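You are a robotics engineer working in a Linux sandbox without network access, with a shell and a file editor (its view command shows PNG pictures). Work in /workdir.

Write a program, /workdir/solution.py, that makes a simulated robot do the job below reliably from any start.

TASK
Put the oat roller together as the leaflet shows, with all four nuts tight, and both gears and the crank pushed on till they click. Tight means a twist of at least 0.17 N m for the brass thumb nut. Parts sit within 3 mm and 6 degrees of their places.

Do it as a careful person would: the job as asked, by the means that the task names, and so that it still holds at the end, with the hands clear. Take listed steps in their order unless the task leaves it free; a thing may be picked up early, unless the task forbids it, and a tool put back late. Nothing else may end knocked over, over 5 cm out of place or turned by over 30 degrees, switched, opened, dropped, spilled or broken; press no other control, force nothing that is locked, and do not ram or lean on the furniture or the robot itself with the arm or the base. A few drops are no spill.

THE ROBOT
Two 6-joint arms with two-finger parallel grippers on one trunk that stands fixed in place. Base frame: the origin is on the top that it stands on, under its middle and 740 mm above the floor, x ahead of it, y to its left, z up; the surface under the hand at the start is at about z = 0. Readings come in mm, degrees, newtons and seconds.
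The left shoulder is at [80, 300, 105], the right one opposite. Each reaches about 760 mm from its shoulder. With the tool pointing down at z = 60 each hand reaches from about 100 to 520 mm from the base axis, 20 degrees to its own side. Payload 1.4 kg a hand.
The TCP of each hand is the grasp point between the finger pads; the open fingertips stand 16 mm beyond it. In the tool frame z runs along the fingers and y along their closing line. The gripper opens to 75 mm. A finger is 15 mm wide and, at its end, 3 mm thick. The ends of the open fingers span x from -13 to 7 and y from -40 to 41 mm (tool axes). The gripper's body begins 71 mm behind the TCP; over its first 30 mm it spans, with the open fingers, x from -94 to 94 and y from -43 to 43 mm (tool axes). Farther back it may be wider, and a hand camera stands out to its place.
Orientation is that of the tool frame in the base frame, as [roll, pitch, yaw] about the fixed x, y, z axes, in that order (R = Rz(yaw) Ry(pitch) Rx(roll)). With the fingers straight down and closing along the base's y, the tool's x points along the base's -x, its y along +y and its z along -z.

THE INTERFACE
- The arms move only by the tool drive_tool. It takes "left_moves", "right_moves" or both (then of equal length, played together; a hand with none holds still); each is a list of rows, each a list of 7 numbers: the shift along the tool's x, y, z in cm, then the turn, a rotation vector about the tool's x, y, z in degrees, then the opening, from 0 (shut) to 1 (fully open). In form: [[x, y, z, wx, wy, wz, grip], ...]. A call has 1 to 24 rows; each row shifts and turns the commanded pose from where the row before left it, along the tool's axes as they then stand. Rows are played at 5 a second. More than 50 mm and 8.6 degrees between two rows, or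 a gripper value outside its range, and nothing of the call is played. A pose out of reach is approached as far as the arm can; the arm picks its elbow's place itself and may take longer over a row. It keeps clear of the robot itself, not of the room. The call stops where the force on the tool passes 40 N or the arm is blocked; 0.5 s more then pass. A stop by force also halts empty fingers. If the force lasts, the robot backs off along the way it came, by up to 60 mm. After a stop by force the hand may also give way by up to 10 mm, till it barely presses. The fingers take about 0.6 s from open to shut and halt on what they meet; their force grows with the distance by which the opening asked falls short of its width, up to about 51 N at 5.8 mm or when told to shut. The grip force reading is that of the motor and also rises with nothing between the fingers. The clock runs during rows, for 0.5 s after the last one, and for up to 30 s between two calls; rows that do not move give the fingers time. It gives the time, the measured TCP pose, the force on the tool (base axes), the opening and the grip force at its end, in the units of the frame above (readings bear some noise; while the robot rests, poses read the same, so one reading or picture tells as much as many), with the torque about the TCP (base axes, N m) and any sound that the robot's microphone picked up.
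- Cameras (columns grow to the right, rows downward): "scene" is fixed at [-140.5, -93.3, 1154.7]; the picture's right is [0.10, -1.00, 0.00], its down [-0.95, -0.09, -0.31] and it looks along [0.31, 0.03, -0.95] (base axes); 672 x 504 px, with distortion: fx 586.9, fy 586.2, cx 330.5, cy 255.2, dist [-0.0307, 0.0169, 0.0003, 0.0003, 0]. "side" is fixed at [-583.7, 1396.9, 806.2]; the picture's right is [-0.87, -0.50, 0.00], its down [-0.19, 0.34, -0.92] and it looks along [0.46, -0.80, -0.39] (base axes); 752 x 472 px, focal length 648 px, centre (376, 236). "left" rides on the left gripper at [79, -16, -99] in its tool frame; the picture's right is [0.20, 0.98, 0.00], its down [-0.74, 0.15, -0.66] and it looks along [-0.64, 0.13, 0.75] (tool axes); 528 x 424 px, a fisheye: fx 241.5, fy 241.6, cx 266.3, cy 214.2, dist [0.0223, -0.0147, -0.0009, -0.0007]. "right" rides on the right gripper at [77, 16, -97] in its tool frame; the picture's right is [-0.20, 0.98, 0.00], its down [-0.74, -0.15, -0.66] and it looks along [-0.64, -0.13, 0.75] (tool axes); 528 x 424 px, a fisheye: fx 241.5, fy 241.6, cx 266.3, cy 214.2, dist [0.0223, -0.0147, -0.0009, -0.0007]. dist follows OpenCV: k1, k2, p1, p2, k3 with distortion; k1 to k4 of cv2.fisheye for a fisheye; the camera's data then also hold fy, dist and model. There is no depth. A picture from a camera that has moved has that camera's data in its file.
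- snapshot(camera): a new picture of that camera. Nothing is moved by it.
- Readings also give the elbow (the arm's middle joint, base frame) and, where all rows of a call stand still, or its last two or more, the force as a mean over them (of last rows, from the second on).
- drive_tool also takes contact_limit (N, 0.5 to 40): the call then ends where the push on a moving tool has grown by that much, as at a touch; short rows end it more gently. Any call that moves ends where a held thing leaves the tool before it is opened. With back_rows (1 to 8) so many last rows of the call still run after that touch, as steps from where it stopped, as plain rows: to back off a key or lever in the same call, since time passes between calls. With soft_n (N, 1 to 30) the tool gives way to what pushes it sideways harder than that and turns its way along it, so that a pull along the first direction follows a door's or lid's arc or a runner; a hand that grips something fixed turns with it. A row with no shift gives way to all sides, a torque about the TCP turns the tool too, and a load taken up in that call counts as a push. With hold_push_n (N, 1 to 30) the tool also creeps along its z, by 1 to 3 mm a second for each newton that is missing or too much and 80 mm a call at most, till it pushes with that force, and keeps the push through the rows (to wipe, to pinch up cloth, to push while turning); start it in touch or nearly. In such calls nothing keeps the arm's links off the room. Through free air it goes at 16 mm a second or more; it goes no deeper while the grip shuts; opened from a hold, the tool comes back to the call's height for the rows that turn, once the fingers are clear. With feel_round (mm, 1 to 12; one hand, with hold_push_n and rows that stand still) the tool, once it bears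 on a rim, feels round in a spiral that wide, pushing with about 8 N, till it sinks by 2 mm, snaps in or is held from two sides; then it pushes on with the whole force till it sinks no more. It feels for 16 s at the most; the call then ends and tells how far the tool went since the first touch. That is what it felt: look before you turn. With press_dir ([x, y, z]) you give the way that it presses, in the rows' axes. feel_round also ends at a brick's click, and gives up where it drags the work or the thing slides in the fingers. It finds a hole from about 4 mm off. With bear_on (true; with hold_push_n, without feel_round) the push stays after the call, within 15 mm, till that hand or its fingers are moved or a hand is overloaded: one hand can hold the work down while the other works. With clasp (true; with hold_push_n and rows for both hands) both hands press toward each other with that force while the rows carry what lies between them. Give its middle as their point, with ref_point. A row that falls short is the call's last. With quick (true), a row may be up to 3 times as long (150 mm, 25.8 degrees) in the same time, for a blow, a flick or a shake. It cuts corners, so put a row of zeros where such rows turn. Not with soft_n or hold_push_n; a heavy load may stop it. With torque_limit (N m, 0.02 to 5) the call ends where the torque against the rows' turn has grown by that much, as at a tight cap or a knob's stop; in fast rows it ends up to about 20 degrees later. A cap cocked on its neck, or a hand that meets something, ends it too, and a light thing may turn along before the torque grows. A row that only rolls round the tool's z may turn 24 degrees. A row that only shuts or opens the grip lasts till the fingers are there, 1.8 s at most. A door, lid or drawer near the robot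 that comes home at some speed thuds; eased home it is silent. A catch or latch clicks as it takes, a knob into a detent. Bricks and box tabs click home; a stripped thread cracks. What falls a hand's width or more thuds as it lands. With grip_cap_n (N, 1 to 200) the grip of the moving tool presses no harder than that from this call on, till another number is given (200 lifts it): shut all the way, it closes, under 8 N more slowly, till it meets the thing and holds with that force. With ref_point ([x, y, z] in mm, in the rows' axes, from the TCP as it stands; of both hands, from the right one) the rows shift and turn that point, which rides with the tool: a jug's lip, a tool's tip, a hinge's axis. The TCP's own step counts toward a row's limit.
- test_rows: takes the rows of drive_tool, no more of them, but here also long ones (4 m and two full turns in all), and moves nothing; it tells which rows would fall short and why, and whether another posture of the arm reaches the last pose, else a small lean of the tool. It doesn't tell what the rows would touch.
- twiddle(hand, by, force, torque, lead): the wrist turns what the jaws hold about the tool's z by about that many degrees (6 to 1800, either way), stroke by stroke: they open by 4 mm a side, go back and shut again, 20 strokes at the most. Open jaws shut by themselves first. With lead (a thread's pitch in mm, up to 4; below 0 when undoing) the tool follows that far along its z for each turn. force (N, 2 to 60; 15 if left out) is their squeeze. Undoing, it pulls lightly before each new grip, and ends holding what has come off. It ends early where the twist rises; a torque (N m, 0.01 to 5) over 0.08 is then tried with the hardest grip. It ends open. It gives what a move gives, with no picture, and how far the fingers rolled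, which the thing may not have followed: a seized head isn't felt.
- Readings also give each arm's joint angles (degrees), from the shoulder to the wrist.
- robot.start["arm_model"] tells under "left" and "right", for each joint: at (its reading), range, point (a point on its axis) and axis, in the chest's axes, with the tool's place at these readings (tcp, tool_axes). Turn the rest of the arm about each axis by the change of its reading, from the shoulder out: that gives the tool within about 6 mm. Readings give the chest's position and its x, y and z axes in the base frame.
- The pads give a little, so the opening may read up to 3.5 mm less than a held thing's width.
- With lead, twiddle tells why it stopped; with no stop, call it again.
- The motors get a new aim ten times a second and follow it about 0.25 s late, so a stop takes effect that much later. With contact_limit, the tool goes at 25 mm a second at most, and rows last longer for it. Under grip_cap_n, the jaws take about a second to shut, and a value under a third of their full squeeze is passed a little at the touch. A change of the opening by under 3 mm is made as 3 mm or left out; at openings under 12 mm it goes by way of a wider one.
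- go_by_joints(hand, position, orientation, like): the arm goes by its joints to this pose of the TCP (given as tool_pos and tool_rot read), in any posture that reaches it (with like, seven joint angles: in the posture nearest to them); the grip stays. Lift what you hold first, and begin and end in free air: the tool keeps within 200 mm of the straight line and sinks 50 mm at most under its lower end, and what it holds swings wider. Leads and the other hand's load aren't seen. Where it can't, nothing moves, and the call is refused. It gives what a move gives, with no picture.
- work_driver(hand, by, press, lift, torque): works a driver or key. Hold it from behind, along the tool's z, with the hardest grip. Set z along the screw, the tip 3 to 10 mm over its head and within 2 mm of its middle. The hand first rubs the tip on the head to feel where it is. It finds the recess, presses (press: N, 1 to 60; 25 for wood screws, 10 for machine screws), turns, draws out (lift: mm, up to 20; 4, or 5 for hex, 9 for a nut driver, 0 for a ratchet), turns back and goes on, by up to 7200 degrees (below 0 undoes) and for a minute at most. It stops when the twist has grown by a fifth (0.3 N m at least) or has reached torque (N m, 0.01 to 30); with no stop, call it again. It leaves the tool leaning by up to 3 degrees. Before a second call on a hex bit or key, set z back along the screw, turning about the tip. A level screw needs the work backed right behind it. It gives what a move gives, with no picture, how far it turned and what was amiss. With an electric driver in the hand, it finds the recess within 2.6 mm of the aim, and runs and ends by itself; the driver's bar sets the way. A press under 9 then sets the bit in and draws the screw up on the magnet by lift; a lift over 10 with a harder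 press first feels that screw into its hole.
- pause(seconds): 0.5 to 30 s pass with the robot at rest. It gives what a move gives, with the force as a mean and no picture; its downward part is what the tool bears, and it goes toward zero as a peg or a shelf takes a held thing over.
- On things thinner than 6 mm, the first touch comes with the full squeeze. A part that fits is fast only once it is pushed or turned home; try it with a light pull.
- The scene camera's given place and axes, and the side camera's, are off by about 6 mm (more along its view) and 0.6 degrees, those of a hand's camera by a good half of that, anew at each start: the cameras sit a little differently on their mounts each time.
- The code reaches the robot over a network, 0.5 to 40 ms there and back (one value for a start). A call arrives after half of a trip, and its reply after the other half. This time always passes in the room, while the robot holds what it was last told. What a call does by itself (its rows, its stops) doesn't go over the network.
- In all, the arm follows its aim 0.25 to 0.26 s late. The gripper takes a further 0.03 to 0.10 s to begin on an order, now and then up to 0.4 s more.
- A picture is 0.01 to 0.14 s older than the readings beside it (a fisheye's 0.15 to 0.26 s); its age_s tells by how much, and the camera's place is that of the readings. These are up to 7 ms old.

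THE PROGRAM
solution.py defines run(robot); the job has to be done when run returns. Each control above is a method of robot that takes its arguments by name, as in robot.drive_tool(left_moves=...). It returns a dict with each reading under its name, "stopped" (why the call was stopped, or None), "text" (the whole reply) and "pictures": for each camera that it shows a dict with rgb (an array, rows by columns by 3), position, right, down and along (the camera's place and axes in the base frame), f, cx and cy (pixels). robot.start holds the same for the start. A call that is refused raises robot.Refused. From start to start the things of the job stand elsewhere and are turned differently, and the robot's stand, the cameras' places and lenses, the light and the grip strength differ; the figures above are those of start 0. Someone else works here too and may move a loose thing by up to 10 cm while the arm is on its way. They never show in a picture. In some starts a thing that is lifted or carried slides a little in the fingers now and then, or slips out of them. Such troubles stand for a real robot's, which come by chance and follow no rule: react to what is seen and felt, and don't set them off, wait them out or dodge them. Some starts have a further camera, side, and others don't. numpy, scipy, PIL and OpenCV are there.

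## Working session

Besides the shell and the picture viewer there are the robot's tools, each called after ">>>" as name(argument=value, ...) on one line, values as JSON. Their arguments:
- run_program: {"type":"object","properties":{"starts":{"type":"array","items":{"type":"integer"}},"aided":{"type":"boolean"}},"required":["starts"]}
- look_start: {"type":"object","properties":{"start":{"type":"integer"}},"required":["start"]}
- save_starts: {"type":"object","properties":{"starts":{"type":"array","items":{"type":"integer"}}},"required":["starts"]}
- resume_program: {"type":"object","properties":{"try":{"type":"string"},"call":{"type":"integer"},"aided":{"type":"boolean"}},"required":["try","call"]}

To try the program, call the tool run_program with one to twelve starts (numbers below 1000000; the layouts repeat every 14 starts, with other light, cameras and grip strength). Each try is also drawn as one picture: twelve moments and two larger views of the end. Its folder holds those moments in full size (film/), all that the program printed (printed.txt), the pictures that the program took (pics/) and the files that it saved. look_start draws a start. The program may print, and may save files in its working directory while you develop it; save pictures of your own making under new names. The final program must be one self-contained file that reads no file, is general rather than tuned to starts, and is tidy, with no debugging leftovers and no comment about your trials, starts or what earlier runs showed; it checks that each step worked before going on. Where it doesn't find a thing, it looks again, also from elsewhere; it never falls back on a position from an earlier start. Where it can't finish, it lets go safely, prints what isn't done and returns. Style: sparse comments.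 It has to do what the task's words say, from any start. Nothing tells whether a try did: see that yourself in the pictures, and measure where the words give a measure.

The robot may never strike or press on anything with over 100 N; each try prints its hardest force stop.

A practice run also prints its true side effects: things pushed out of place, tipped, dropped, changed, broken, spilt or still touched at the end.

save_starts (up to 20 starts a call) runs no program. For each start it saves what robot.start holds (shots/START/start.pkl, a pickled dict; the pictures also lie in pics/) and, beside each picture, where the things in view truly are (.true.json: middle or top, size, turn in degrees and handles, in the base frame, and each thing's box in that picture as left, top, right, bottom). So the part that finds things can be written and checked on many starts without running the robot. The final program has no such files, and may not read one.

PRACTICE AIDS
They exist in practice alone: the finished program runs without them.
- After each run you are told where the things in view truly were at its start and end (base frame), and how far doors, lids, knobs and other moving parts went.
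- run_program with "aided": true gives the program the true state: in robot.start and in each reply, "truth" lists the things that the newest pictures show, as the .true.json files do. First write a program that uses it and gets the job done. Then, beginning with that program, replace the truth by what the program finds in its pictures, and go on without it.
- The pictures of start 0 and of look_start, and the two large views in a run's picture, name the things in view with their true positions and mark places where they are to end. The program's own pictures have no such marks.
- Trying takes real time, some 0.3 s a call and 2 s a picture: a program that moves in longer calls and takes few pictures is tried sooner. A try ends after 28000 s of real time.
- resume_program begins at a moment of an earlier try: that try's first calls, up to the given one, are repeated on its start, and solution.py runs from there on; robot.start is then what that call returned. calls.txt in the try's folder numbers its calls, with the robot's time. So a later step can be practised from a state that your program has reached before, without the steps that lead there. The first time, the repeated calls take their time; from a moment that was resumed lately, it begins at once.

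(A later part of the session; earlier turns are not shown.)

```bash
cd /workdir; cat src/l_job.py src/z_dev.py
```

```text
# ---------------------------------------------------------------- the job

CARRIERS = {'fluted roller': 'frame', 'black roller': 'frame', 'white gear': 'black roller', 'brass gear': 'fluted roller',
            'crank': 'fluted roller', 'hopper': 'bar', 'lid': 'hopper'}
RING = rz(np.arange(0, 360, 60.0))[:, :3, 0]
PRESS_SPOTS = {'frame': [(0, -30, 82), (0, 0, 82), (0, 30, 82)], 'bar': [(0, -26, 9.8), (0, 26, 9.8)],
               'white gear': 9 * RING + (0, 0, 12), 'brass gear': 10 * RING + (0, 0, 12), 'crank': [(17, 0, 0), (17, 0, -5)]}
CLOSING_SPOTS = {'frame': [(2.6, 0, 16), (2.6, 0, 26)], 'bar': [(0, 0, 5), (0, -20, 5), (0, 20, 5)]}
ASIDE = {'box': 2.2, 'fluted roller': 2.8, 'black roller': 2.8, 'hopper': 2.8, 'lid': 2.8}
NUT_TRAVEL = 1960


def swing_of(crank):
    return np.degrees(twist_of(inv(crank.seat.goal) @ crank.rel)[0])


class Job(Hauler):
    def anchor(self, kind):
        """The kit's frame as it is given by the parts that a kind of part sits on."""
        carriers = self.world.of(CARRIERS.get(kind))
        if not carriers:
            return self.base.pose
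        own = [(-40, 0, 0), (40, 0, 0)] if len(carriers) == 1 else [(0, 0, 0)]
        due, found = (np.vstack([apply(T, own) for T in poses]) for poses in zip(*[(t.seat.goal, t.rel) for t in carriers]))
        angle = np.angle(complex(*(found[1] - found[0])[:2]) / complex(*(due[1] - due[0])[:2]), True)
        return self.base.pose @ shift(*found.mean(0)) @ rz(angle) @ shift(*-due.mean(0))

    def fetch(self, kind, seats):
        """Gets a part into a hand that can put it in one of the seats: (arm, seat)."""
        relays = cleared = 0
        for _ in range(12):
            self.review()
            things, places = self.loose(kind), [seat.on(self.anchor(kind)) for seat in seats]
            if any(self.right(thing) for thing in things if has_toppled(thing)):
                continue
            direct, takers = self.carry_ways(things, places), self.place_ways(things[0], places)
            log('FETCH', kind, [round(w.cost, 1) for w in direct[:3]], [round(w.cost, 1) for w in takers[:3]])  #D
            least = takers[0].cost if takers else np.inf

            def easier(skip):
                return [way for way in self.place_ways(things[0], places, skip) if way.cost < least - 1.3]

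            if least > 3.2 + cleared and self.make_way(easier, ()):
                cleared += 1
            elif not takers and not direct:
                break
            else:
                thing = direct[0].thing if direct else min(things, key=lambda t: np.linalg.norm(t.middle - self.base.middle))
                if not direct or not relays and direct[0].cost > least + 3.5:
                    givers, relays = self.lay_hold(thing), relays + 1
                    if not direct and self.carry_ways([thing], places) or self.relay(thing, givers, takers):
                        continue
                    if not direct and relays > 3:
                        break
                    if not direct:
                        self.put_aside(thing, [(*thing.middle[:2], 60)])
                        continue
                self.pick(direct[0].thing, direct[0])
                return direct[0].arm, seats[direct[0].place]
        raise Trouble('the %s cannot be brought to its place' % kind)

    def mount(self, kind):
        taken = [t.seat.goal[:3, 3] for t in self.world.of(kind) if t.seat]
        arm, seat = self.fetch(kind, [s for s in SEATS[kind] if not any(np.allclose(s.goal[:3, 3], p) for p in taken)])
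        thing, arm.clicked = arm.held, False
        turn, spare = self.insert(arm, lambda: seat.on(self.anchor(kind)))
        place = seat.on(self.anchor(kind))
        if kind == 'box':
            self.lower_box(arm, place, turn, spare)
        elif kind in CLICKING:
            self.push_on(arm, place, turn)
        else:
            if kind == 'frame':
                self.slide(arm, place, turn, 4, within=3.5)
                arm.line(moved(place.at(2), place.lean) @ turn @ inv(thing.rel), 3, trust=0)
            if not self.slide(arm, place, turn, place.short, place.lean) and place.left(thing.pose) > place.short + 6:
                raise Trouble('the %s sticks on its way in' % kind)
        thing.seat, thing.clicked = copy(seat), arm.clicked
        thing.seat.goal = moved(seat.goal, seat.home) @ (np.eye(4) if kind == 'crank' else turn)
        self.let_go(arm, arm.hold.opening(spare), self.base)
        return thing, arm

    def lower_box(self, arm, place, turn, spare):
        """Brings the box down clear of the back stop, as far as the hand allows, and then up against it."""
        room, tool = Room(arm, alone=True), turn @ inv(arm.held.rel)
        clear = [d for d in (0.5, 3) if room.crowding(place.at(d, moved(place.goal, place.home) @ tool)[None], arm.hold.opening(spare)) < np.inf]
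        short = min(clear + [place.short])
        if not self.slide(arm, place, turn, short + 1.5, within=2.5):
            raise Trouble('the box sticks on its way in')
        arm.line(moved(place.at(short), place.lean) @ tool, 2, trust=0, rest=3)

    def push_on(self, arm, place, turn):
        """Slides the held part along its shaft and pushes till it clicks, or as hard as the wrist can."""
        thing = arm.held
        if place.left(thing.pose) > 5:
            self.slide(arm, place, turn, 3.5, within=2.5)
        if place.left(thing.pose) > 8:
            raise Trouble('the %s sticks on its shaft' % thing.kind)
        if not arm.clicked:
            self.push(arm, place.goal @ turn @ inv(thing.rel), thing.rel[:3, 3], place.out, (6, 12, 18, 24, 30))

    def inspect(self, arm, thing):
        """Fits a part that was put in to a new picture, starting from each of the ways in which it may sit."""
        home, view = thing.seat.on(inv(self.base.pose) @ self.anchor(thing.kind)), View(arm.picture())
        arm.look(view, thing)
        sd = np.hypot(home.play, spread(0.8, 0.3 + 1.7 * np.abs(home.out @ home.goal[:3, :3])))
        guesses = [home.goal, thing.rel, home.at(4), home.at(8)]
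        if thing.kind == 'crank':
            swing = twist_of(inv(home.goal) @ thing.rel)[0]
            guesses, sd[0] = [home.at(d) @ rx(np.degrees(swing) * k) for d in (0, 3.5) for k in (1, 0.5, 0)], 0.12
        self.world.try_starts(arm, view, thing, guesses, sd)
        wider = [spread((0, k, k) if thing.kind in ROLLERS else (k, k, k * (thing.kind not in ROUND)), k) for k in (2.5, 6)]
        self.world.widen(arm, view, thing, wider, shift(*thing.shape.middle))

    def misfit(self, thing):
        """How far a part is from home along its way in and across it, and by what angle."""
        kind, place = thing.kind, thing.seat.on(self.anchor(thing.kind))
        axis = 0 if kind in (*ROLLERS, 'crank') else 2
        tilt = np.degrees(np.arccos(min(place.goal[:3, axis] @ thing.pose[:3, axis], 1)))
        aside, angle = gap(place.at(place.left(thing.pose)), thing.pose)
        log('MISFIT', kind, thing.match, np.round([place.left(thing.pose), aside, tilt, angle], 1), self.off(thing, place, np.eye(4)))  #D
        return place.left(thing.pose), aside, angle if kind in ('box', 'hopper', 'lid') else tilt

    def sits(self, thing):
        left, aside, angle = self.misfit(thing)
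        return left < 2 and aside < ASIDE.get(thing.kind, 5) and angle < (8 if thing.kind in ROUND else 4.5)

    def check(self, thing, arm):
        """Looks how a part sits, from more sides if that is in doubt; False if it does not show."""
        self.world.loosen(self.base, spread((0, 0, 0.3), (0.5, 0.5, 0)))
        sights, shun, before = [], [], thing.rel
        for _ in range(3):
            arm, thing.rel = arm or self.vantage(thing.middle, 170, shun), before
            self.inspect(arm, thing)
            if (thing.match or 0) > 0.42:
                fine = self.sits(thing) or thing.kind == 'nut' and not thing.clicked and self.misfit(thing)[1] < 2.5
                if fine and thing.match > 0.55:
                    return True
                sights.append((thing.match + 0.08 * fine, thing.rel))
                if len(sights) > 1:
                    break
            shun, arm = shun + [arm.camera[:3, 3]], None
        thing.rel = max(sights, key=lambda sight: sight[0])[1] if sights else before
        return bool(sights)

    def finish(self, thing, arm):
        """Checks that a part is home, and presses or screws it home or takes it up again if it is not."""
        kind, seat = thing.kind, thing.seat
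        for tries in range(5):
            if not self.check(thing, arm):
                if self.has_fallen(thing):
                    break
                thing.rel = seat.goal
            (left, aside, angle), place = self.misfit(thing), seat.on(self.anchor(kind))
            if self.sits(thing) and (thing.clicked or kind not in (*CLICKING, 'nut') or kind in CLICKING and tries > 1):
                return
            if kind == 'nut' and aside < 5:
                arm = self.screw(thing, arm)
            elif kind == 'box' and left < 2 and angle < 4.5 and tries < 2:
                arm = self.push_in(thing)
            elif kind in PRESS_SPOTS and aside < 5:
                spots = np.array(PRESS_SPOTS[kind], float)
                heights = apply(thing.rel, spots) @ seat.out
                forces = (8, 16, 24, 32, 40, 48) if kind in CLICKING else (5, 10 + 5 * tries)
                arm = self.press(thing, place, spots[heights > heights.max() - 1.2], forces, 14 * (kind in ROUND))
                thing.clicked |= arm.clicked
            else:
                self.take_out(thing, place)
                break
        raise Trouble('the %s does not sit right' % kind)

    def take_out(self, thing, place):
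        self.world.hand_over(thing, None)
        thing.seat = None
        for way in self.pick_ways(thing)[:1]:
            self.pick(thing, way)
            way.arm.place = place

    def close_up(self, thing):
        """Pushes a frame or bar inward against its studs, so that the shafts stand out far enough for the gears to click."""
        side = np.sign(thing.rel[0, 3])
        out = side * self.base.pose[:3, 0]
        spots = np.array(CLOSING_SPOTS[thing.kind]) + 8 * np.round(out @ thing.pose[:3, :3])
        arm = self.press(thing, Place(moved(thing.pose, -1.5 * out), out=out), spots, (7, 12, 18, 25), lean=84, enough=11)
        self.world.put(thing, moved(thing.seat.goal, (-0.7 * side, 0, 0)), self.base, 0.7 * thing.seat.play)
        for roller in self.world.of(*ROLLERS):
            self.world.loosen(roller, spread(0, (0.7, 0, 0)))
        self.world.loosen(self.base, spread((0, 0, 0.3), (1, 1, 0)))
        arm.look()
        show_truth(self, thing.kind, *ROLLERS)  #D

    def push_in(self, box):
        """Pushes the box by its knob up against the back stop."""
        arm = self.shove(box, self.base.pose @ box.seat.goal, (0, -77.5, 22), -self.base.pose[:3, 1], 3.5)
        self.world.put(box, box.seat.goal, self.base, box.seat.play)
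        arm.look()
        show_truth(self, 'box')  #D
        return arm

    def hang(self, crank):
        """Swings the crank down to hang straight."""
        for _ in range(3):
            swing = swing_of(crank)
            log('SWING', swing)  #D
            if abs(swing) < 3:
                return
            side, goal = np.sign(swing), crank.pose @ rx(-swing)
            self.check(crank, self.shove(crank, goal, (44, 11 * side, -55), side * goal[:3, 1]))

    def has_fallen(self, thing):
        """Whether a part that does not show in its seat lies on the table instead."""
        rel, spot, thing.dropped = thing.rel, self.base.middle[:2], True
        if self.find([thing], [self.shoot(self.scene)], (spot - 260, spot + 260), 0.8):
            thing.seat, thing.lost = None, True
            return True
        thing.dropped = False
        self.world.put(thing, rel, self.base, spread(1, 1))
        return False

    def sweep(self, arm, nut):
        """The longest clear arc of tool poses round a nut, in the tightening direction, with its worth."""
        room, found = Room(arm, (nut,), alone=True), [(-9, None)]
        axis = shift(*nut.pose[:2, 3], self.base.pose[2, 3] + BAR_TOP + 12.5)
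        for lean in (-45, -35, -25, -15, 0):
            G = axis @ rz(-np.arange(0, 360, 10.0)) @ DOWN @ ry(lean) @ shift(z=-10)
            Q, margin = arm.joints_for(G, False)
            clear = [m > 5 and room.crowding(T[None], 34) < 1 for T, m in zip(G, margin)]
            for i in np.flatnonzero(clear):
                arc = [i]
                for k in np.arange(i + 1, i + 19) % 36:
                    if not clear[k] or np.abs(Q[k] - Q[arc[-1]]).max() > 22:
                        break
                    arc.append(k)
                arc = arc[:len(arc) - 1 + len(arc) % 2]
                found.append((len(arc) + min(margin[arc].min(), 20) / 20 + lean / 100, G[arc]))
        return max(found, key=lambda f: f[0])

    def run_down(self, arm, nut, arc):
        """Spins a nut with quick, light strokes to just short of its seat."""
        aims = list(arm.chain.forward(arm.joints_for(arc[::2])[0]))
        for _ in range(50):
            count = min(len(aims), int((NUT_TRAVEL - nut.turned) / 20) + 1)
            if count < 3:
                break
            here = int(np.argmin([gap(arm.aim, A)[1] for A in aims]))
            back = [arm.aim] + aims[here::-1][1:] + aims[:1]
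            done = arm.play(back + aims[:count], [34] * len(back) + [20] * count, quick=True)
            nut.turned += 20 * (count - 1 if done else np.argmin([gap(arm.aim, A)[1] for A in aims]))
            log('stroke', nut.turned, arm.stopped, round(self.twist(arm, nut), 2), arm.opening, arm.squeeze, arm.force)  #D
        arm.resync()

    def twist(self, arm, nut):
        return arm.torque[2] + np.cross(arm.pose[:3, 3] - nut.pose[:3, 3], arm.force)[2] / 1000

    def tighten(self, arm, nut, arc):
        """Turns a nut on with the hardest grip until it resists well beyond the twist asked for."""
        Q = arm.joints_for(arc)[0]
        for _ in range(2500 // (10 * len(arc))):
            here = int(np.abs(Q - arm.q).sum(1).argmin())
            arm.fingers(34)
            arm.follow(Q[here::-1], trust=0, rest=1, quick=True)
            arm.fingers(0)
            if not 19 < arm.opening < 26:
                raise Trouble('the grip on a nut failed')
            arm.follow(Q[1:], trust=0, rest=0, torque_limit=0.22)
            log('tighten', arm.stopped, self.twist(arm, nut), arm.opening, arm.force, int(np.abs(Q - arm.q).sum(1).argmin()))  #D
            if arm.stopped or self.twist(arm, nut) > 0.18:
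                T = arm.pose
                for extra in (4, 9, 14):
                    arm.line(shift(*nut.pose[:3, 3]) @ rz(-extra) @ shift(*-nut.pose[:3, 3]) @ T, trust=0, rest=0)
                    log('  more', extra, self.twist(arm, nut), arm.opening, arm.force)  #D
                    if self.twist(arm, nut) > 0.35:
                        return True
        return False

    def screw(self, nut, near):
        self.world.pin(nut, nut.seat.at(nut.seat.left(nut.rel)), nut.seat.play)
        _, arc, arm = max(((*self.sweep(a, nut), a) for a in self.arms), key=lambda f: f[0] + 2 * (f[2] is near))
        if arc is None or len(arc) < 5:
            raise Trouble('a nut cannot be turned')
        log('ARC', arm.side, len(arc), arc[0][:3, 2])  #D
        start = int(np.argmin([gap(arm.pose, G)[1] for G in arc[::2]])) * 2
        self.go(arm, arm.joints_for(arc[start] @ shift(z=-30))[0], 34)
        arm.look()
        arc = moved(arc, apply(self.base.pose, nut.seat.goal[:3, 3]) + 12.5 * UP - apply(arc[0], (0, 0, 10)))
        arm.line(arc[start])
        arm.settle(arc[start], (0, 0, 10), within=0.6)
        self.run_down(arm, nut, arc)
        self.world.put(nut, nut.seat.at(0.5), self.base, spread((0.2, 0.2, 0.01), (0.2, 0.2, 2)))
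        nut.clicked = self.tighten(arm, nut, arc)
        arm.resync()
        arm.fingers(34)
        arm.retreat()
        return arm

    def fit(self, kind):
        """Fits one more part of a kind."""
        thing, arm = next(((t, None) for t in self.world.of(kind) if t.seat and not t.done), None) or self.mount(kind)
        self.finish(thing, arm)
        thing.done, self.tried = True, None
        if kind != 'crank':
            self.world.pin(thing, inv(self.base.pose) @ self.anchor(kind) @ thing.seat.goal, thing.seat.play)
        show_truth(self, kind)  #D

    def persist(self, step, *arguments, tries=6):
        for tries_left in range(tries)[::-1]:
            try:
                step(*arguments)
                log('STEP OK', step.__name__, [getattr(a, 'kind', a) for a in arguments], 'clock', Counter.last.get('clock'))  #D
                return
            except Exception as trouble:
                self.free_hands(trouble)
                if time.time() - T0 > TIME_CAP: raise  #D
                if not tries_left:
                    raise

    def free_hands(self, trouble):
        for _ in range(3):
            with suppress(Exception):
                return self.recover(trouble)
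            log('RECOVERY FAILED')  #D
        for arm in self.arms:
            if arm.held:
                self.abandon(arm)

    def abandon(self, arm):
        """Takes the held thing back to where it was picked up, lowers it until it meets something, and lets go."""
        thing, T = arm.held, arm.hold.origin
        rise = max(-apply(T @ thing.rel, thing.shape.hull)[:, 2].min(), 0)
        ways = [arm.joints_for(moved(T, (rise + height) * UP)) for height in (20, 40, 10)]
        for q, _ in sorted(ways, key=lambda way: way[1] < 0):
            with suppress(Trouble):
                self.go(arm, q)
                break
        for share in (1, 0.8, 0.6, 0.4):
            with suppress(Trouble):
                arm.line(moved(arm.pose, share * (T[2, 3] - arm.pose[2, 3]) * UP), 4, trust=0, contact_limit=5 + arm.load)
                break
        thing.lost = thing.dropped = True
        self.let_go(arm, arm.hold.opening(4), None)

    def finishing_touches(self, kind):
        """What is left to do once all parts of a kind are in: (step, part) pairs."""
        if kind == 'box':
            return [(self.push_in, box) for box in self.world.of('box')]
        if kind == 'black roller':
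            return [(self.close_up, frame) for frame in self.world.of('frame')]
        if kind == 'bar':
            return [(self.close_up, bar) for bar in self.world.of('bar') if bar.rel[0, 3] > 0]
        return [(self.hang, crank) for crank in self.world.of('crank') if kind == 'crank']

    def assemble(self):
        self.persist(self.survey)
        self.persist(self.bring_base)
        for kind in SEATS:
            checkpoint(self, kind.split()[0])  #D
            for _ in range(COUNT[kind]):
                self.persist(self.fit, kind)
            for step, thing in self.finishing_touches(kind):
                with suppress(Exception):
                    self.persist(step, thing, tries=3)

    def stand_back(self):
        for arm in self.arms * 2:
            with suppress(Exception):
                self.park(arm)

    def shortcomings(self):
        for thing in (thing for kind in SEATS for thing in self.world.of(kind)):
            if not thing.done:
                yield 'a %s is not fitted' % thing.kind
            elif thing.kind in CLICKING and not thing.clicked:
                yield 'the %s was not heard to click' % thing.kind
            elif thing.kind == 'crank' and abs(swing_of(thing)) > 6:
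                yield 'the crank does not hang straight'


def run(robot):
    robot = Counter(robot)  #D
    job = Job(robot)
    try:
        job.assemble()
    except Exception as trouble:
        log('STEP FAILED', traceback.format_exc()[-900:])  #D
        print('Stopped:', trouble)
    job.stand_back()
    missing = list(job.shortcomings())
    print('Not done: ' + '; '.join(missing) if missing else 'The oat roller is put together.')
    log('END', missing)  #D


import pickle, time, os, traceback
np.set_printoptions(suppress=True, linewidth=250, precision=2, legacy='1.25')
LOG = None
T0 = time.time()
TIME_CAP = 6000


def log(*a):
    global LOG
    LOG = LOG or open('log.txt', 'w')
    print('%d %.0f' % (Counter.n, time.time() - T0), *a, file=LOG, flush=True)


class Counter:
    n, pics, truth = 0, 0, {}

    def __init__(self, robot):
        self.robot, self.start, self.Refused = robot, robot.start, robot.Refused

    def __getattr__(self, name):
        def call(**kw):
            r = getattr(self.robot, name)(**kw)
            Counter.n += 1
            Counter.last = {**getattr(Counter, 'last', {}), 'truth': None, **r}
            return r
        return call


def note(self, reply):
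    odd = [l for l in reply.get('text', '').split('\n') if l and not l.startswith(('left_', 'right_', 'chest', 'clock', 'picture', 'stops so far')) and 'joints allow' not in l]
    if odd and 'pictures' in reply and not reply['pictures']: log('   !', odd)


def drawn(self, tracks, before):
    log('  look', self.side, 'pic%d' % Counter.n, np.round(gap(before, self.camera), 1), ' '.join('%s%.0f' % (getattr(t.thing, 'kind', 'F')[:3], t.quality * 100) for t in tracks))
    os.makedirs('ov', exist_ok=True)
    im = cv2.resize((255 * (self.view.rgb[..., ::-1] / 255) ** 0.7).astype(np.uint8), None, fx=2, fy=2, interpolation=cv2.INTER_CUBIC)
    for t in tracks:
        for p in t.uv: im[int(np.clip(2 * p[1] + 1, 0, 847)), int(np.clip(2 * p[0] + 1, 0, 1055))] = (0, 255, 0) if t.quality > 0.38 else (0, 0, 255)
    cv2.imwrite('ov/%d.jpg' % Counter.n, im, [1, 92])


Arm.note, Arm.drawn = note, drawn


class Saver(pickle.Pickler):
    def persistent_id(self, o):
        if isinstance(o, Counter): return 'robot'
        if isinstance(o, View): return 'none'
        if isinstance(o, type) and globals().get(o.__name__) is o and o.__module__ == Job.__module__: return 'class ' + o.__name__
        if isinstance(o, Shape): return 'shape ' + next(k for k in list(COUNT) + list(ROLLERS) if shape_of(k) is o)


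class Loader(pickle.Unpickler):
    def persistent_load(self, k):
        return self.robot if k == 'robot' else None if k == 'none' else globals()[k[6:]] if k.startswith('class') else shape_of(k[6:])


def checkpoint(job, name):
    log('CHECKPOINT', name, 'call', Counter.n)
    with open('ck_%s.pkl' % name, 'wb') as f: Saver(f).dump((job, Counter.n))


def restore(path, robot):
    l = Loader(open(path, 'rb')); l.robot = robot
    job, Counter.n = l.load()
    return job


import glob, json


def scene_log(job, shot):
    log('  scene', ' '.join('%s%s' % (t.kind[:3], '--' if t.match is None else '%.0f' % (100 * t.match)) for t in job.world.known if t.kind != 'leaflet'))
    r = Counter.last
    if r.get('truth') and job.table is not None:
        errs = []
        for k, T in true_world(r['truth']):
            if k != 'cradle' and T[2, 3] < 26 and not any(gap(t.pose, T)[0] < 14 for t in job.world.of(k)):
                if np.abs(apply(inv(job.base.pose), T[:3, 3])[:2]).max() > 90: errs.append('%s %s' % (k, np.round(T[:2, 3])))
        if errs: log('  TRUTH differs', errs)


Chart.tried = lambda *a: None


def show_truth(job, *names):
    r = job.robot.snapshot(camera='scene')
    if not r.get('truth'): return
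    B = [T for k, T in true_world(r['truth']) if k == 'base']
    if not B: return log('TRUTH no base')
    B = inv(B[0])
    log('TRUTH base', inv(B)[:2, 3], round(yaw_of(inv(B))), *['%s%s%d' % (KIND[t['name']][:3], np.round(apply(B, t['centre']), 1), wrap(t['yaw'] + yaw_of(B))) for t in r['truth'] if KIND.get(t['name']) in names and np.abs(apply(B, t['centre'])[:2]).max() < 130])
```

```bash
cd /workdir; cat src/h_find.py
```

```text
# ---------------------------------------------------------------- finding things

# Brightness, red over green and green over blue (logarithms, against the table), and how busy the picture is there.
TONES = np.array([
    [(0.0, 0.0, 0.0, 0.14), (0.08, 0.025, 0.047, 0.11)], [(-1.06, -0.05, -0.1, 0.3), (0.39, 0.11, 0.18, 0.2)],
    [(-0.79, -0.15, 0.14, 0.38), (0.37, 0.14, 0.13, 0.1)], [(-0.73, 0.48, 0.28, 0.36), (0.28, 0.24, 0.27, 0.16)],
    [(-0.25, 0.12, 0.42, 0.44), (0.24, 0.08, 0.42, 0.06)], [(-0.01, -0.07, -0.1, 0.39), (0.2, 0.06, 0.11, 0.07)],
    [(-0.15, -0.05, -0.08, 0.41), (0.23, 0.08, 0.13, 0.07)], [(-0.28, 0.12, 0.23, 0.42), (0.27, 0.08, 0.21, 0.08)]], np.float32)
LEVELS = np.array([0, 12, 21, 38, 58, 79, 130, 200, 263])
CELL = 5
TWO_WAYS = ('base', 'frame', 'cradle', 'box')
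TUMBLES = {'frame': ((-1, 0, 0), (1, 0, 0)), 'box': ((-1, 0, 0), (1, 0, 0), (0, 1, 0), (0, 0, 1)),
           'bar': ((1, 0, 0),), 'nut': ((1, 0, 0), (0, 0, 1)), 'white gear': ((1, 0, 0),), 'brass gear': ((1, 0, 0),),
           'crank': ((-1, 0, 0),), 'hopper': ((1, 0, 0), (0, 1, 0), (0, 0, 1))}
EVERYWHERE = ((-300, -1050), (1100, 1050))


class Shot:
    """A picture kept for searching, with the robot masked out."""

    def __init__(self, world, eye, pic):
        self.world, self.eye, self.q, self.view = world, eye, eye.q, View(pic)
        lens, I = self.view.lens, inv(eye.camera)
        rays = lens.rays(np.mgrid[1.5:lens.h:4, 1.5:lens.w:4][::-1].transpose(1, 2, 0))
        balls = [FIXED_BALLS, np.c_[FOOT_PLATES[::3], np.full(len(FOOT_PLATES[::3]), 10)]]
        balls += [np.column_stack(arm_balls(h, h.q, h is not eye)) + [0, 0, 0, 6 if h.settled else 18] for h in world.hands]
        balls = np.vstack(balls)
        C = apply(I, balls[:, :3])
        far = np.linalg.norm(C, axis=1)
        seen = far > balls[:, 3] + (70 if eye in world.hands else 0)
        limit = np.sqrt(far ** 2 - np.minimum(balls[:, 3], far) ** 2)[seen]
        self.robot = np.array([(row @ C[seen].T > limit).any(-1) for row in rays])
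        self.view.free = self.full_size(~self.robot)
        if eye in world.hands:
            M = inv(eye.pose) @ eye.camera
            self.robot |= hand_shape(round(eye.opening)).hides(M[:3, 3], apply(M, 400 * rays.reshape(-1, 3)), 2).reshape(rays.shape[:2])
        self.robot |= rays[..., 2] < 0.47

    def full_size(self, mask):
        return cv2.resize(mask.astype(np.uint8), self.view.rgb.shape[1::-1], interpolation=cv2.INTER_NEAREST)

    def refresh(self):
        """Takes up the latest camera estimate, and masks the things that are known."""
        self.camera = self.eye.camera_at(self.q)
        self.view.free = self.full_size(~self.robot)
        for thing in self.world.known:
            self.cover(thing)

    def cover(self, thing):
        for corners in thing.shape.corners:
            P = corners if len(corners) > 8 else (corners + np.linspace(0, 0.5, 5)[:, None, None, None] * (corners[:, None] - corners))
            P = apply(inv(self.camera) @ thing.pose, P.reshape(-1, 3))
            P = P[unit(P)[:, 2] > 0.2]
            if len(P):
                cv2.fillConvexPoly(self.view.free, cv2.convexHull(np.round(self.view.lens.project(P)).astype(np.int32)), 0)

    def sharpness(self, P):
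        """How much the picture can tell about these points (0 to 1), and their pixels."""
        Pc = apply(inv(self.camera), P)
        uv = self.view.lens.project(Pc)
        fine = np.minimum(1.5 * self.view.lens.fx / np.linalg.norm(Pc, axis=-1), 1) ** 2
        return fine * self.view.inside(Pc, uv), uv

    @cached_property
    def paints(self):
        """How well each pixel agrees with each paint (0 to 1)."""
        corners = np.array([t.middle[:2] for t in self.world.known] + [(-60, 0), (200, 0), (60, 200), (60, -200)])
        table = np.c_[self.world.rng.dirichlet(np.full(len(corners), 0.2), 3000) @ corners, np.zeros(3000)]
        weight, uv = self.sharpness(table)
        tone = np.log(self.view.soft + 6) @ np.array([[0.5, 1, 0], [0.5, -1, 1], [0, 0, -1]], np.float32)
        if np.count_nonzero(weight) < 30:
            return None
        plain = np.median(lookup(tone, uv[weight > 0]), 0)
        tone -= plain
        busy = cv2.GaussianBlur(np.linalg.norm(self.view.field(0), axis=2), (0, 0), 3)
        light, red, yellow = tone.transpose(2, 0, 1)
        bare = np.float32((busy < 0.25) & (light > -0.75) & (yellow > -0.08 - 0.3 * np.minimum(light, 0)) & (red < 0.1 - 0.12 * light))
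        local = cv2.GaussianBlur(bare[..., None] * tone, (0, 0), 16) / (cv2.GaussianBlur(bare, (0, 0), 16)[..., None] + 0.03)
        tone = np.dstack([tone - local, busy])
        odds = np.dstack([np.prod(1 + ((tone - mean) / sd) ** 2 / 5, 2) ** -1.5 / np.sqrt(sd.prod()) for mean, sd in TONES])
        return np.uint8(255 * odds / odds.max(2, keepdims=True))


class Guise:
    """One way in which a kind of thing can lie, with sample points (x, y, level, paint) of how it looks from above."""

    def __init__(self, kind, rest=np.eye(4), stock=()):
        self.shape, self.stock = shape_of(kind, stock), stock
        rest = shift(*-apply(rest, self.shape.middle)[:2]) @ rest
        self.rest = shift(z=max(-apply(rest, self.shape.hull)[:, 2].min(), 0)) @ rest
        P, paint = self.shape.skin
        top = np.random.default_rng(0).permutation(len(P))[:1500]
        top = top[~self.shape.hides(apply(inv(self.rest), (0, 0, 5000)), P[top], -0.4)]
        P, paint = apply(self.rest, P[top]), paint[top]
        level = np.abs(P[:, 2:] - LEVELS).argmin(1)
        near = np.flatnonzero(np.abs(P[:, 2] - LEVELS[level]) < 8)
        shares = np.sqrt(np.bincount(paint[near]))
        near = np.concatenate([near[paint[near] == k][:int(60 * share / shares.sum())] for k, share in enumerate(shares)])
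        self.inner, self.level, self.paint = P[near, :2], level[near], paint[near]
        eye = apply(inv(self.rest), (0, 0, 5000))
        P = self.shape.edges(eye)
        P, D = (x[~self.shape.hides(eye, P)] for x in (apply(self.rest, P), self.shape.along @ self.rest[:3, :3].T))
        level = np.abs(P[:, 2:] - LEVELS).argmin(1)
        near = np.random.default_rng(0).permutation(np.flatnonzero((np.abs(P[:, 2] - LEVELS[level]) < 8) & (np.abs(D[:, 2]) < 0.1)))[:70]
        self.edge, self.edge_level, self.edge_way = P[near, :2], level[near], np.arctan2(D[near, 0], -D[near, 1])
        flat = apply(self.rest, self.shape.hull)[:, :2]
        sides, ways = ConvexHull(flat).equations, unit(rz(np.arange(-30, 330, 30.0))[:, :2, 0] * np.ptp(flat, axis=0))
        reach = ((11 - sides[:, 2]) / np.maximum(ways @ sides[:, :2].T, 1e-6)).min(1)
        self.outer = (ways * reach[:, None]).reshape(4, 3, 2)
        self.outer_level = level[cKDTree(P[:, :2]).query(self.outer)[1]]
        self.radius = np.linalg.norm(flat, axis=1).max()
        upright = abs(self.rest[2, 2]) > 0.99
        span = 1 if kind in ROUND and upright else 180 if upright and kind in ('base', 'bar', 'hopper', 'lid') else 360
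        self.yaws = np.linspace(0, span, int(span / np.clip(520 / self.radius, 5, 15)) or 1, endpoint=False)


def resting(shape, down):
    """How a shape lies on the face of its hull that is met going `down` from its centre."""
    faces = ConvexHull(shape.hull).equations
    normal = faces[np.argmin(faces[:, :3] @ down / (faces @ np.r_[shape.centre, 1])), :3]
    side = unit(np.cross(normal, (0.01, 1, 0.01) if abs(normal[1]) < 0.7 else (1, 0, 0)))
    return pose([side, np.cross(side, normal), -normal])


@lru_cache(None)
def fallen_guises(kind):
    return [Guise(kind, resting(shape_of(kind), down)) for down in TUMBLES.get(kind, ())]


@lru_cache(None)
def guises(kind):
    if kind == 'cradle':
        return [Guise(kind, stock=stock) for stock in (ROLLERS, ROLLERS[::-1])]
    return [Guise(kind, rx(a)) for a in (90, -90)] if kind == 'crank' else [Guise(kind)]


class Chart:
    """The paints seen at each place and height over a part of the table, pooled over some shots."""

    def __init__(self, world, shots, area):
        self.world = world
        for shot in shots:
            shot.refresh()
        self.shots = [shot for shot in shots if shot.paints is not None]
        self.x, self.y = (np.arange(lo, hi, CELL, np.float32) for lo, hi in zip(*area))
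        self.paints = np.zeros((len(LEVELS), len(PAINTS), len(self.x), len(self.y)), np.float32)
        self.edges = np.zeros((len(LEVELS), len(self.x), len(self.y)), np.complex64)
        for paints, edges, z in zip(self.paints, self.edges, LEVELS):
            P = np.dstack([*np.meshgrid(self.x, self.y, indexing='ij'), np.full(edges.shape, z, np.float32)])
            total = np.full(edges.shape, 0.04, np.float32)
            for shot in self.shots:
                weight, uv = map(np.float32, shot.sharpness(P))
                for k in (0, 4):
                    paints[k:k + 4] += cv2.remap(shot.paints[..., k:k + 4], uv, None, cv2.INTER_LINEAR).transpose(2, 0, 1) * weight
                field = cv2.remap(shot.view.field(1.8), uv, None, cv2.INTER_LINEAR).view(np.complex64)[..., 0]
                across = np.sqrt(field).conj()
                across = sum((across * d).real * k for d, k in zip(np.gradient(uv.view(np.complex64)[..., 0]), (1, 1j)))
                edges += across ** 2 / (np.abs(across) ** 2 + 1e-9) * np.abs(field) * weight
                total += weight
            paints /= 255 * total
            edges /= total

    def mean(self, maps, points, yaw):
        """For each place, the mean of the maps at the points of a thing that lies there."""
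        total = np.zeros((len(self.x), len(self.y)), np.float32)
        for image, (i, j) in zip(maps, np.round(points @ rz(yaw)[:2, :2].T / CELL).astype(int)):
            h, w = max(len(self.x) - abs(i), 0), max(len(self.y) - abs(j), 0)
            total[max(-i, 0):, max(-j, 0):][:h, :w] += image[max(i, 0):, max(j, 0):][:h, :w]
        return total / len(points)

    def fits(self, guise):
        """For each yaw and place: how well the thing's paints show with bare table on all four sides, and its edges as well."""
        @lru_cache(30)
        def across(level, sector):
            return np.ascontiguousarray((self.edges[level] * np.complex64(np.exp(-2j * np.pi * sector / 12))).real)

        P = self.paints
        around = np.maximum(P[:, 0], 0.7 * P[:, -1]) * (1 - 0.7 * P[:, np.bincount(guise.paint).argmax()])
        around += 0.5 * np.maximum(1 - 2 * P.max(1), 0) + 0.05
        around = np.maximum(around, around[0])
        inner = [P[level, paint] for level, paint in zip(guise.level, guise.paint)]
        sides = [([around[level] for level in levels], points) for levels, points in zip(guise.outer_level, guise.outer)]
        colours, scores = np.zeros((2, len(guise.yaws), len(self.x), len(self.y)), np.uint8)
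        for k, yaw in enumerate(guise.yaws):
            colour = self.mean(inner, guise.inner, yaw) * np.prod([self.mean(*side, yaw) for side in sides], 0) ** 0.25
            sectors = np.round((guise.edge_way + np.radians(yaw)) * 12 / np.pi).astype(int) % 12
            edges = self.mean(map(across, guise.edge_level, sectors), guise.edge, yaw) + 0.1
            colours[k], scores[k] = np.clip([200 * colour, 400 * colour * edges], 0, 255)
        return colours, scores

    def candidates(self, guise, count, hints):
        """Likely poses, the hinted ones among them, each with its colour score."""
        x, y = self.x[:, None], self.y
        colours, scores = self.fits(guise)
        if guise.shape is shape_of('leaflet', ()):
            for layer, facing in zip(scores, np.radians(guise.yaws)):
                layer *= x * np.cos(facing) + y * np.sin(facing) > 250
        else:
            scores *= (np.hypot(x - 60, np.abs(y) - 300) < 880) & (x > -250)
        best, found = scores.max(0), []
        for T in hints:
            flat = T @ inv(guise.rest)
            i, j = np.abs(self.x - flat[0, 3]).argmin(), np.abs(self.y - flat[1, 3]).argmin()
            if flat[2, 2] > 0.99:
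                found.append((colours[:, max(i - 1, 0):i + 2, max(j - 1, 0):j + 2].max() / 200, T))
        for thing in self.world.known:
            for x, y, z, r in np.c_[apply(thing.pose, thing.shape.balls[:, :3]), thing.shape.balls[:, 3]]:
                cv2.circle(best, (int((y - self.y[0]) / CELL), int((x - self.x[0]) / CELL)), int(r / CELL), 0, -1)
        for _ in range(count):
            i, j = np.unravel_index(best.argmax(), best.shape)
            if best[i, j] < 20:
                break
            cv2.circle(best, (int(j), int(i)), int(guise.radius / CELL) + 1, 0, -1)
            n = int(guise.radius / CELL / 3)
            i, j = max(i - n, 0), max(j - n, 0)
            near = scores[:, i:i + 2 * n + 1, j:j + 2 * n + 1]
            by_yaw = near.max((1, 2))
            peaks = (by_yaw >= np.roll(by_yaw, 1)) & (by_yaw >= np.roll(by_yaw, -1)) & (by_yaw > 0.75 * by_yaw.max())
            peaks = sorted(np.flatnonzero(peaks), key=by_yaw.__getitem__, reverse=True)[:4]
            for k in peaks if guise.radius > 20 else range(len(guise.yaws)):
                a, b = np.unravel_index(near[k].argmax(), near[k].shape)
                found.append((colours[k, i + a, j + b] / 200, shift(self.x[i + a], self.y[j + b]) @ rz(guise.yaws[k]) @ guise.rest))
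        return found

    def tracks(self, shape, T, count):
        """A shape's edges in the shots that show it best, each with a weight."""
        worth = np.array([shot.sharpness(apply(T, shape.point[::8]))[0].mean() for shot in self.shots])
        found = [(Track(self.shots[k].view, shape, inv(self.shots[k].camera) @ T, []), worth[k]) for k in np.argsort(-worth)[:count]]
        return [(track, weight) for track, weight in found if len(track.shown) > 15]

    def edge_fit(self, guise, T):
        """Slides and turns a pose onto the edges seen: (score, pose)."""
        score, free = 0.0, np.eye(6)[:, 2:5] * [0.1 * (len(guise.yaws) > 1), *[2.5 + guise.radius / 16] * 2]
        for scale in (1, 0.4):
            flat, tracks = pose(T[:3, :3].T, guise.shape.middle), self.tracks(guise.shape, T, 4)
            if not tracks:
                return 0.0, T
            parts = [(track.view, *track.slide(90, self.world.rng), weight) for track, weight in tracks]
            score, g = search([(view, uv, angle * weight, J @ adjoint(flat) @ free * scale) for view, uv, angle, J, weight in parts],
                              self.world.rng, 400, 2)
            T = nudge(T @ flat, free * scale @ g) @ inv(flat)
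            if score < 0.15:
                break
        return score, T

    def match(self, shape, T, only=None):
        """The share of a shape's edges (or of `only` some) that the shots show just where they belong."""
        slack = adjoint(shift(*shape.middle)) @ np.diag(spread(0.3, 1.2) ** 2) @ adjoint(shift(*shape.middle)).T
        hits, total = 0.0, 0.03
        for track, weight in self.tracks(shape, T, 6):
            track.measure(track.Z, 3)
            change = np.zeros(6)
            for blur in (1.3, 0.9, 0.7, 0.6):
                H, b = track.normal_equations(change, blur)
                change = np.linalg.solve(H + inv(slack), b)
            share = track.share * (1 if only is None else only[track.shown])
            weight *= min(share.sum() / 12, 1)
            hits, total = hits + weight * np.minimum(track.hit * 1.6, 1) @ share / (share.sum() + 1e-6), total + weight
        return hits / total

    def crowded(self, guise, T):
        P = apply(T, guise.shape.skin[0][::5])
        near = [t for t in self.world.known if np.linalg.norm(t.middle - P.mean(0)) < t.shape.radius + guise.shape.radius]
        return any(np.mean(t.shape.depth(apply(inv(t.pose), P)).min(1) < 0.5) > 0.12 for t in near)

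    def take(self, thing, guise, T):
        self.world.put_on_table(thing, T, 2, 2)
        for kind, at in zip(guise.stock, CRADLE_SEATS):
            self.world.put(self.world.of(kind)[0], T @ shift(0, *at), None, spread((0.01, 0.3, 1.5), (3, 2, 0.3)))
        for shot, member in product(self.shots, [thing, *self.world.of(*guise.stock)]):
            shot.cover(member)

    def lead(self, first, second):
        """By how much one (guise, pose) shows better than another, judged by the edges that they do not share."""
        points = [apply(T, guise.shape.edges(apply(inv(T), T[:3, 3] + (0, 0, 900)))) for guise, T in (first, second)]
        a, b = (self.match(guise.shape, T, cKDTree(others).query(own)[0] > 2.5)
                for (guise, T), own, others in zip((first, second), points, points[::-1]))
        return a - b

    def stop_shown(self, T):
        """How plainly the back stop's face shows as a dark strip, with the base at T; below zero if it does not."""
        total = 0.0
        for shot in self.shots:
            y = 59.5 if apply(inv(T), shot.camera[:3, 3])[1] < 62 else 66
            rows = [(y, 18.8), (y, 21.5), (y, 24.5), (y, 27.5), (y, 30), (46, 18.8)]
            (seen, face), (also, beside) = (shot.sharpness(apply(T, [[(x, *row) for x in xs] for row in rows]))
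                                            for xs in (range(-22, 23, 4), (-58, -50, -42, -34, 34, 42, 50, 58)))
            if np.mean(seen > 0) > 0.85 and np.mean(also > 0) > 0.85:
                a, b = (np.median(np.log(lookup(shot.view.soft, uv).mean(-1) + 6), 1) for uv in (face, beside))
                darker, pixels = (b - a)[:-1].max() - max(b[-1] - a[-1], 0), np.linalg.norm(face[0] - face[4], axis=1).mean()
                total += np.clip(darker - 0.12, -0.08, 0.3) * min(pixels / 4, 1) ** 2
        return total

    def best_twin(self, kind, guise, T):
        """Of a pose and its look-alikes, the one that shows best, and its lead over the next."""
        about = T @ inv(guise.rest) @ shift(-7 * (kind == 'frame'))
        turned = about @ rz(180) @ inv(about) @ T
        if kind == 'base':
            leads = self.stop_shown(T) - self.stop_shown(turned)
        else:
            turned = self.edge_fit(guise, turned)[1]
            leads = self.lead((guise, T), (guise, turned))
        T = turned if leads < 0 else T
        if guise.stock:
            guise = max(guises(kind), key=lambda g: self.stock_fit(g, T))
        return guise, T, abs(leads)

    def stock_fit(self, guise, T):
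        """How much brighter the fluted roller's place is than the black one's."""
        light = {kind: np.zeros(2) for kind in ROLLERS}
        for shot, (kind, at) in product(self.shots, zip(guise.stock, CRADLE_SEATS)):
            weight, uv = shot.sharpness(apply(T @ shift(0, *at), [(x, 0, 8) for x in range(-20, 21, 4)]))
            light[kind] += weight @ np.log(lookup(shot.view.soft, uv).mean(1) + 6), weight.sum() + 1e-6
        return np.divide(*light['fluted roller']) - np.divide(*light['black roller'])

    def ranked(self, kind, count, hints, fallen):
        found = []
        for guise in guises(kind) + (fallen_guises(kind) if fallen else []):
            for colour, T in self.candidates(guise, count, hints):
                edges, T = self.edge_fit(guise, T)
                match = self.match(guise.shape, T) if edges > 0.12 else 0
                if match > 0.5:
                    found.append((0.4 * colour + edges + 0.6 * match - 0.03 * (guise not in guises(kind)), guise, T))
                self.tried(kind, colour, edges, match, T)  #D
        return sorted(found, key=lambda f: -f[0])

    def find(self, things, least):
        """Places those of the lost things that show clearly, large ones first."""
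        for kind in COUNT:
            wanted = [t for t in things if t.kind == kind and t.lost and not (kind in ROLLERS and self.world.of('cradle')[0].lost)]
            hints = [t.pose for t in wanted if t.pose[:2, 3].any()]
            count, fallen = len(wanted) + 4 + 4 * (kind == 'brass gear'), any(t.dropped for t in wanted)
            for score, guise, T in self.ranked(kind, count, hints, fallen) if wanted else []:
                if wanted and score > least and not self.crowded(guise, T):
                    thing = wanted.pop()
                    thing.sure = 1.0
                    if kind in TWO_WAYS and guise in guises(kind):
                        guise, T, thing.sure = self.best_twin(kind, guise, T)
                    self.take(thing, guise, T)
```

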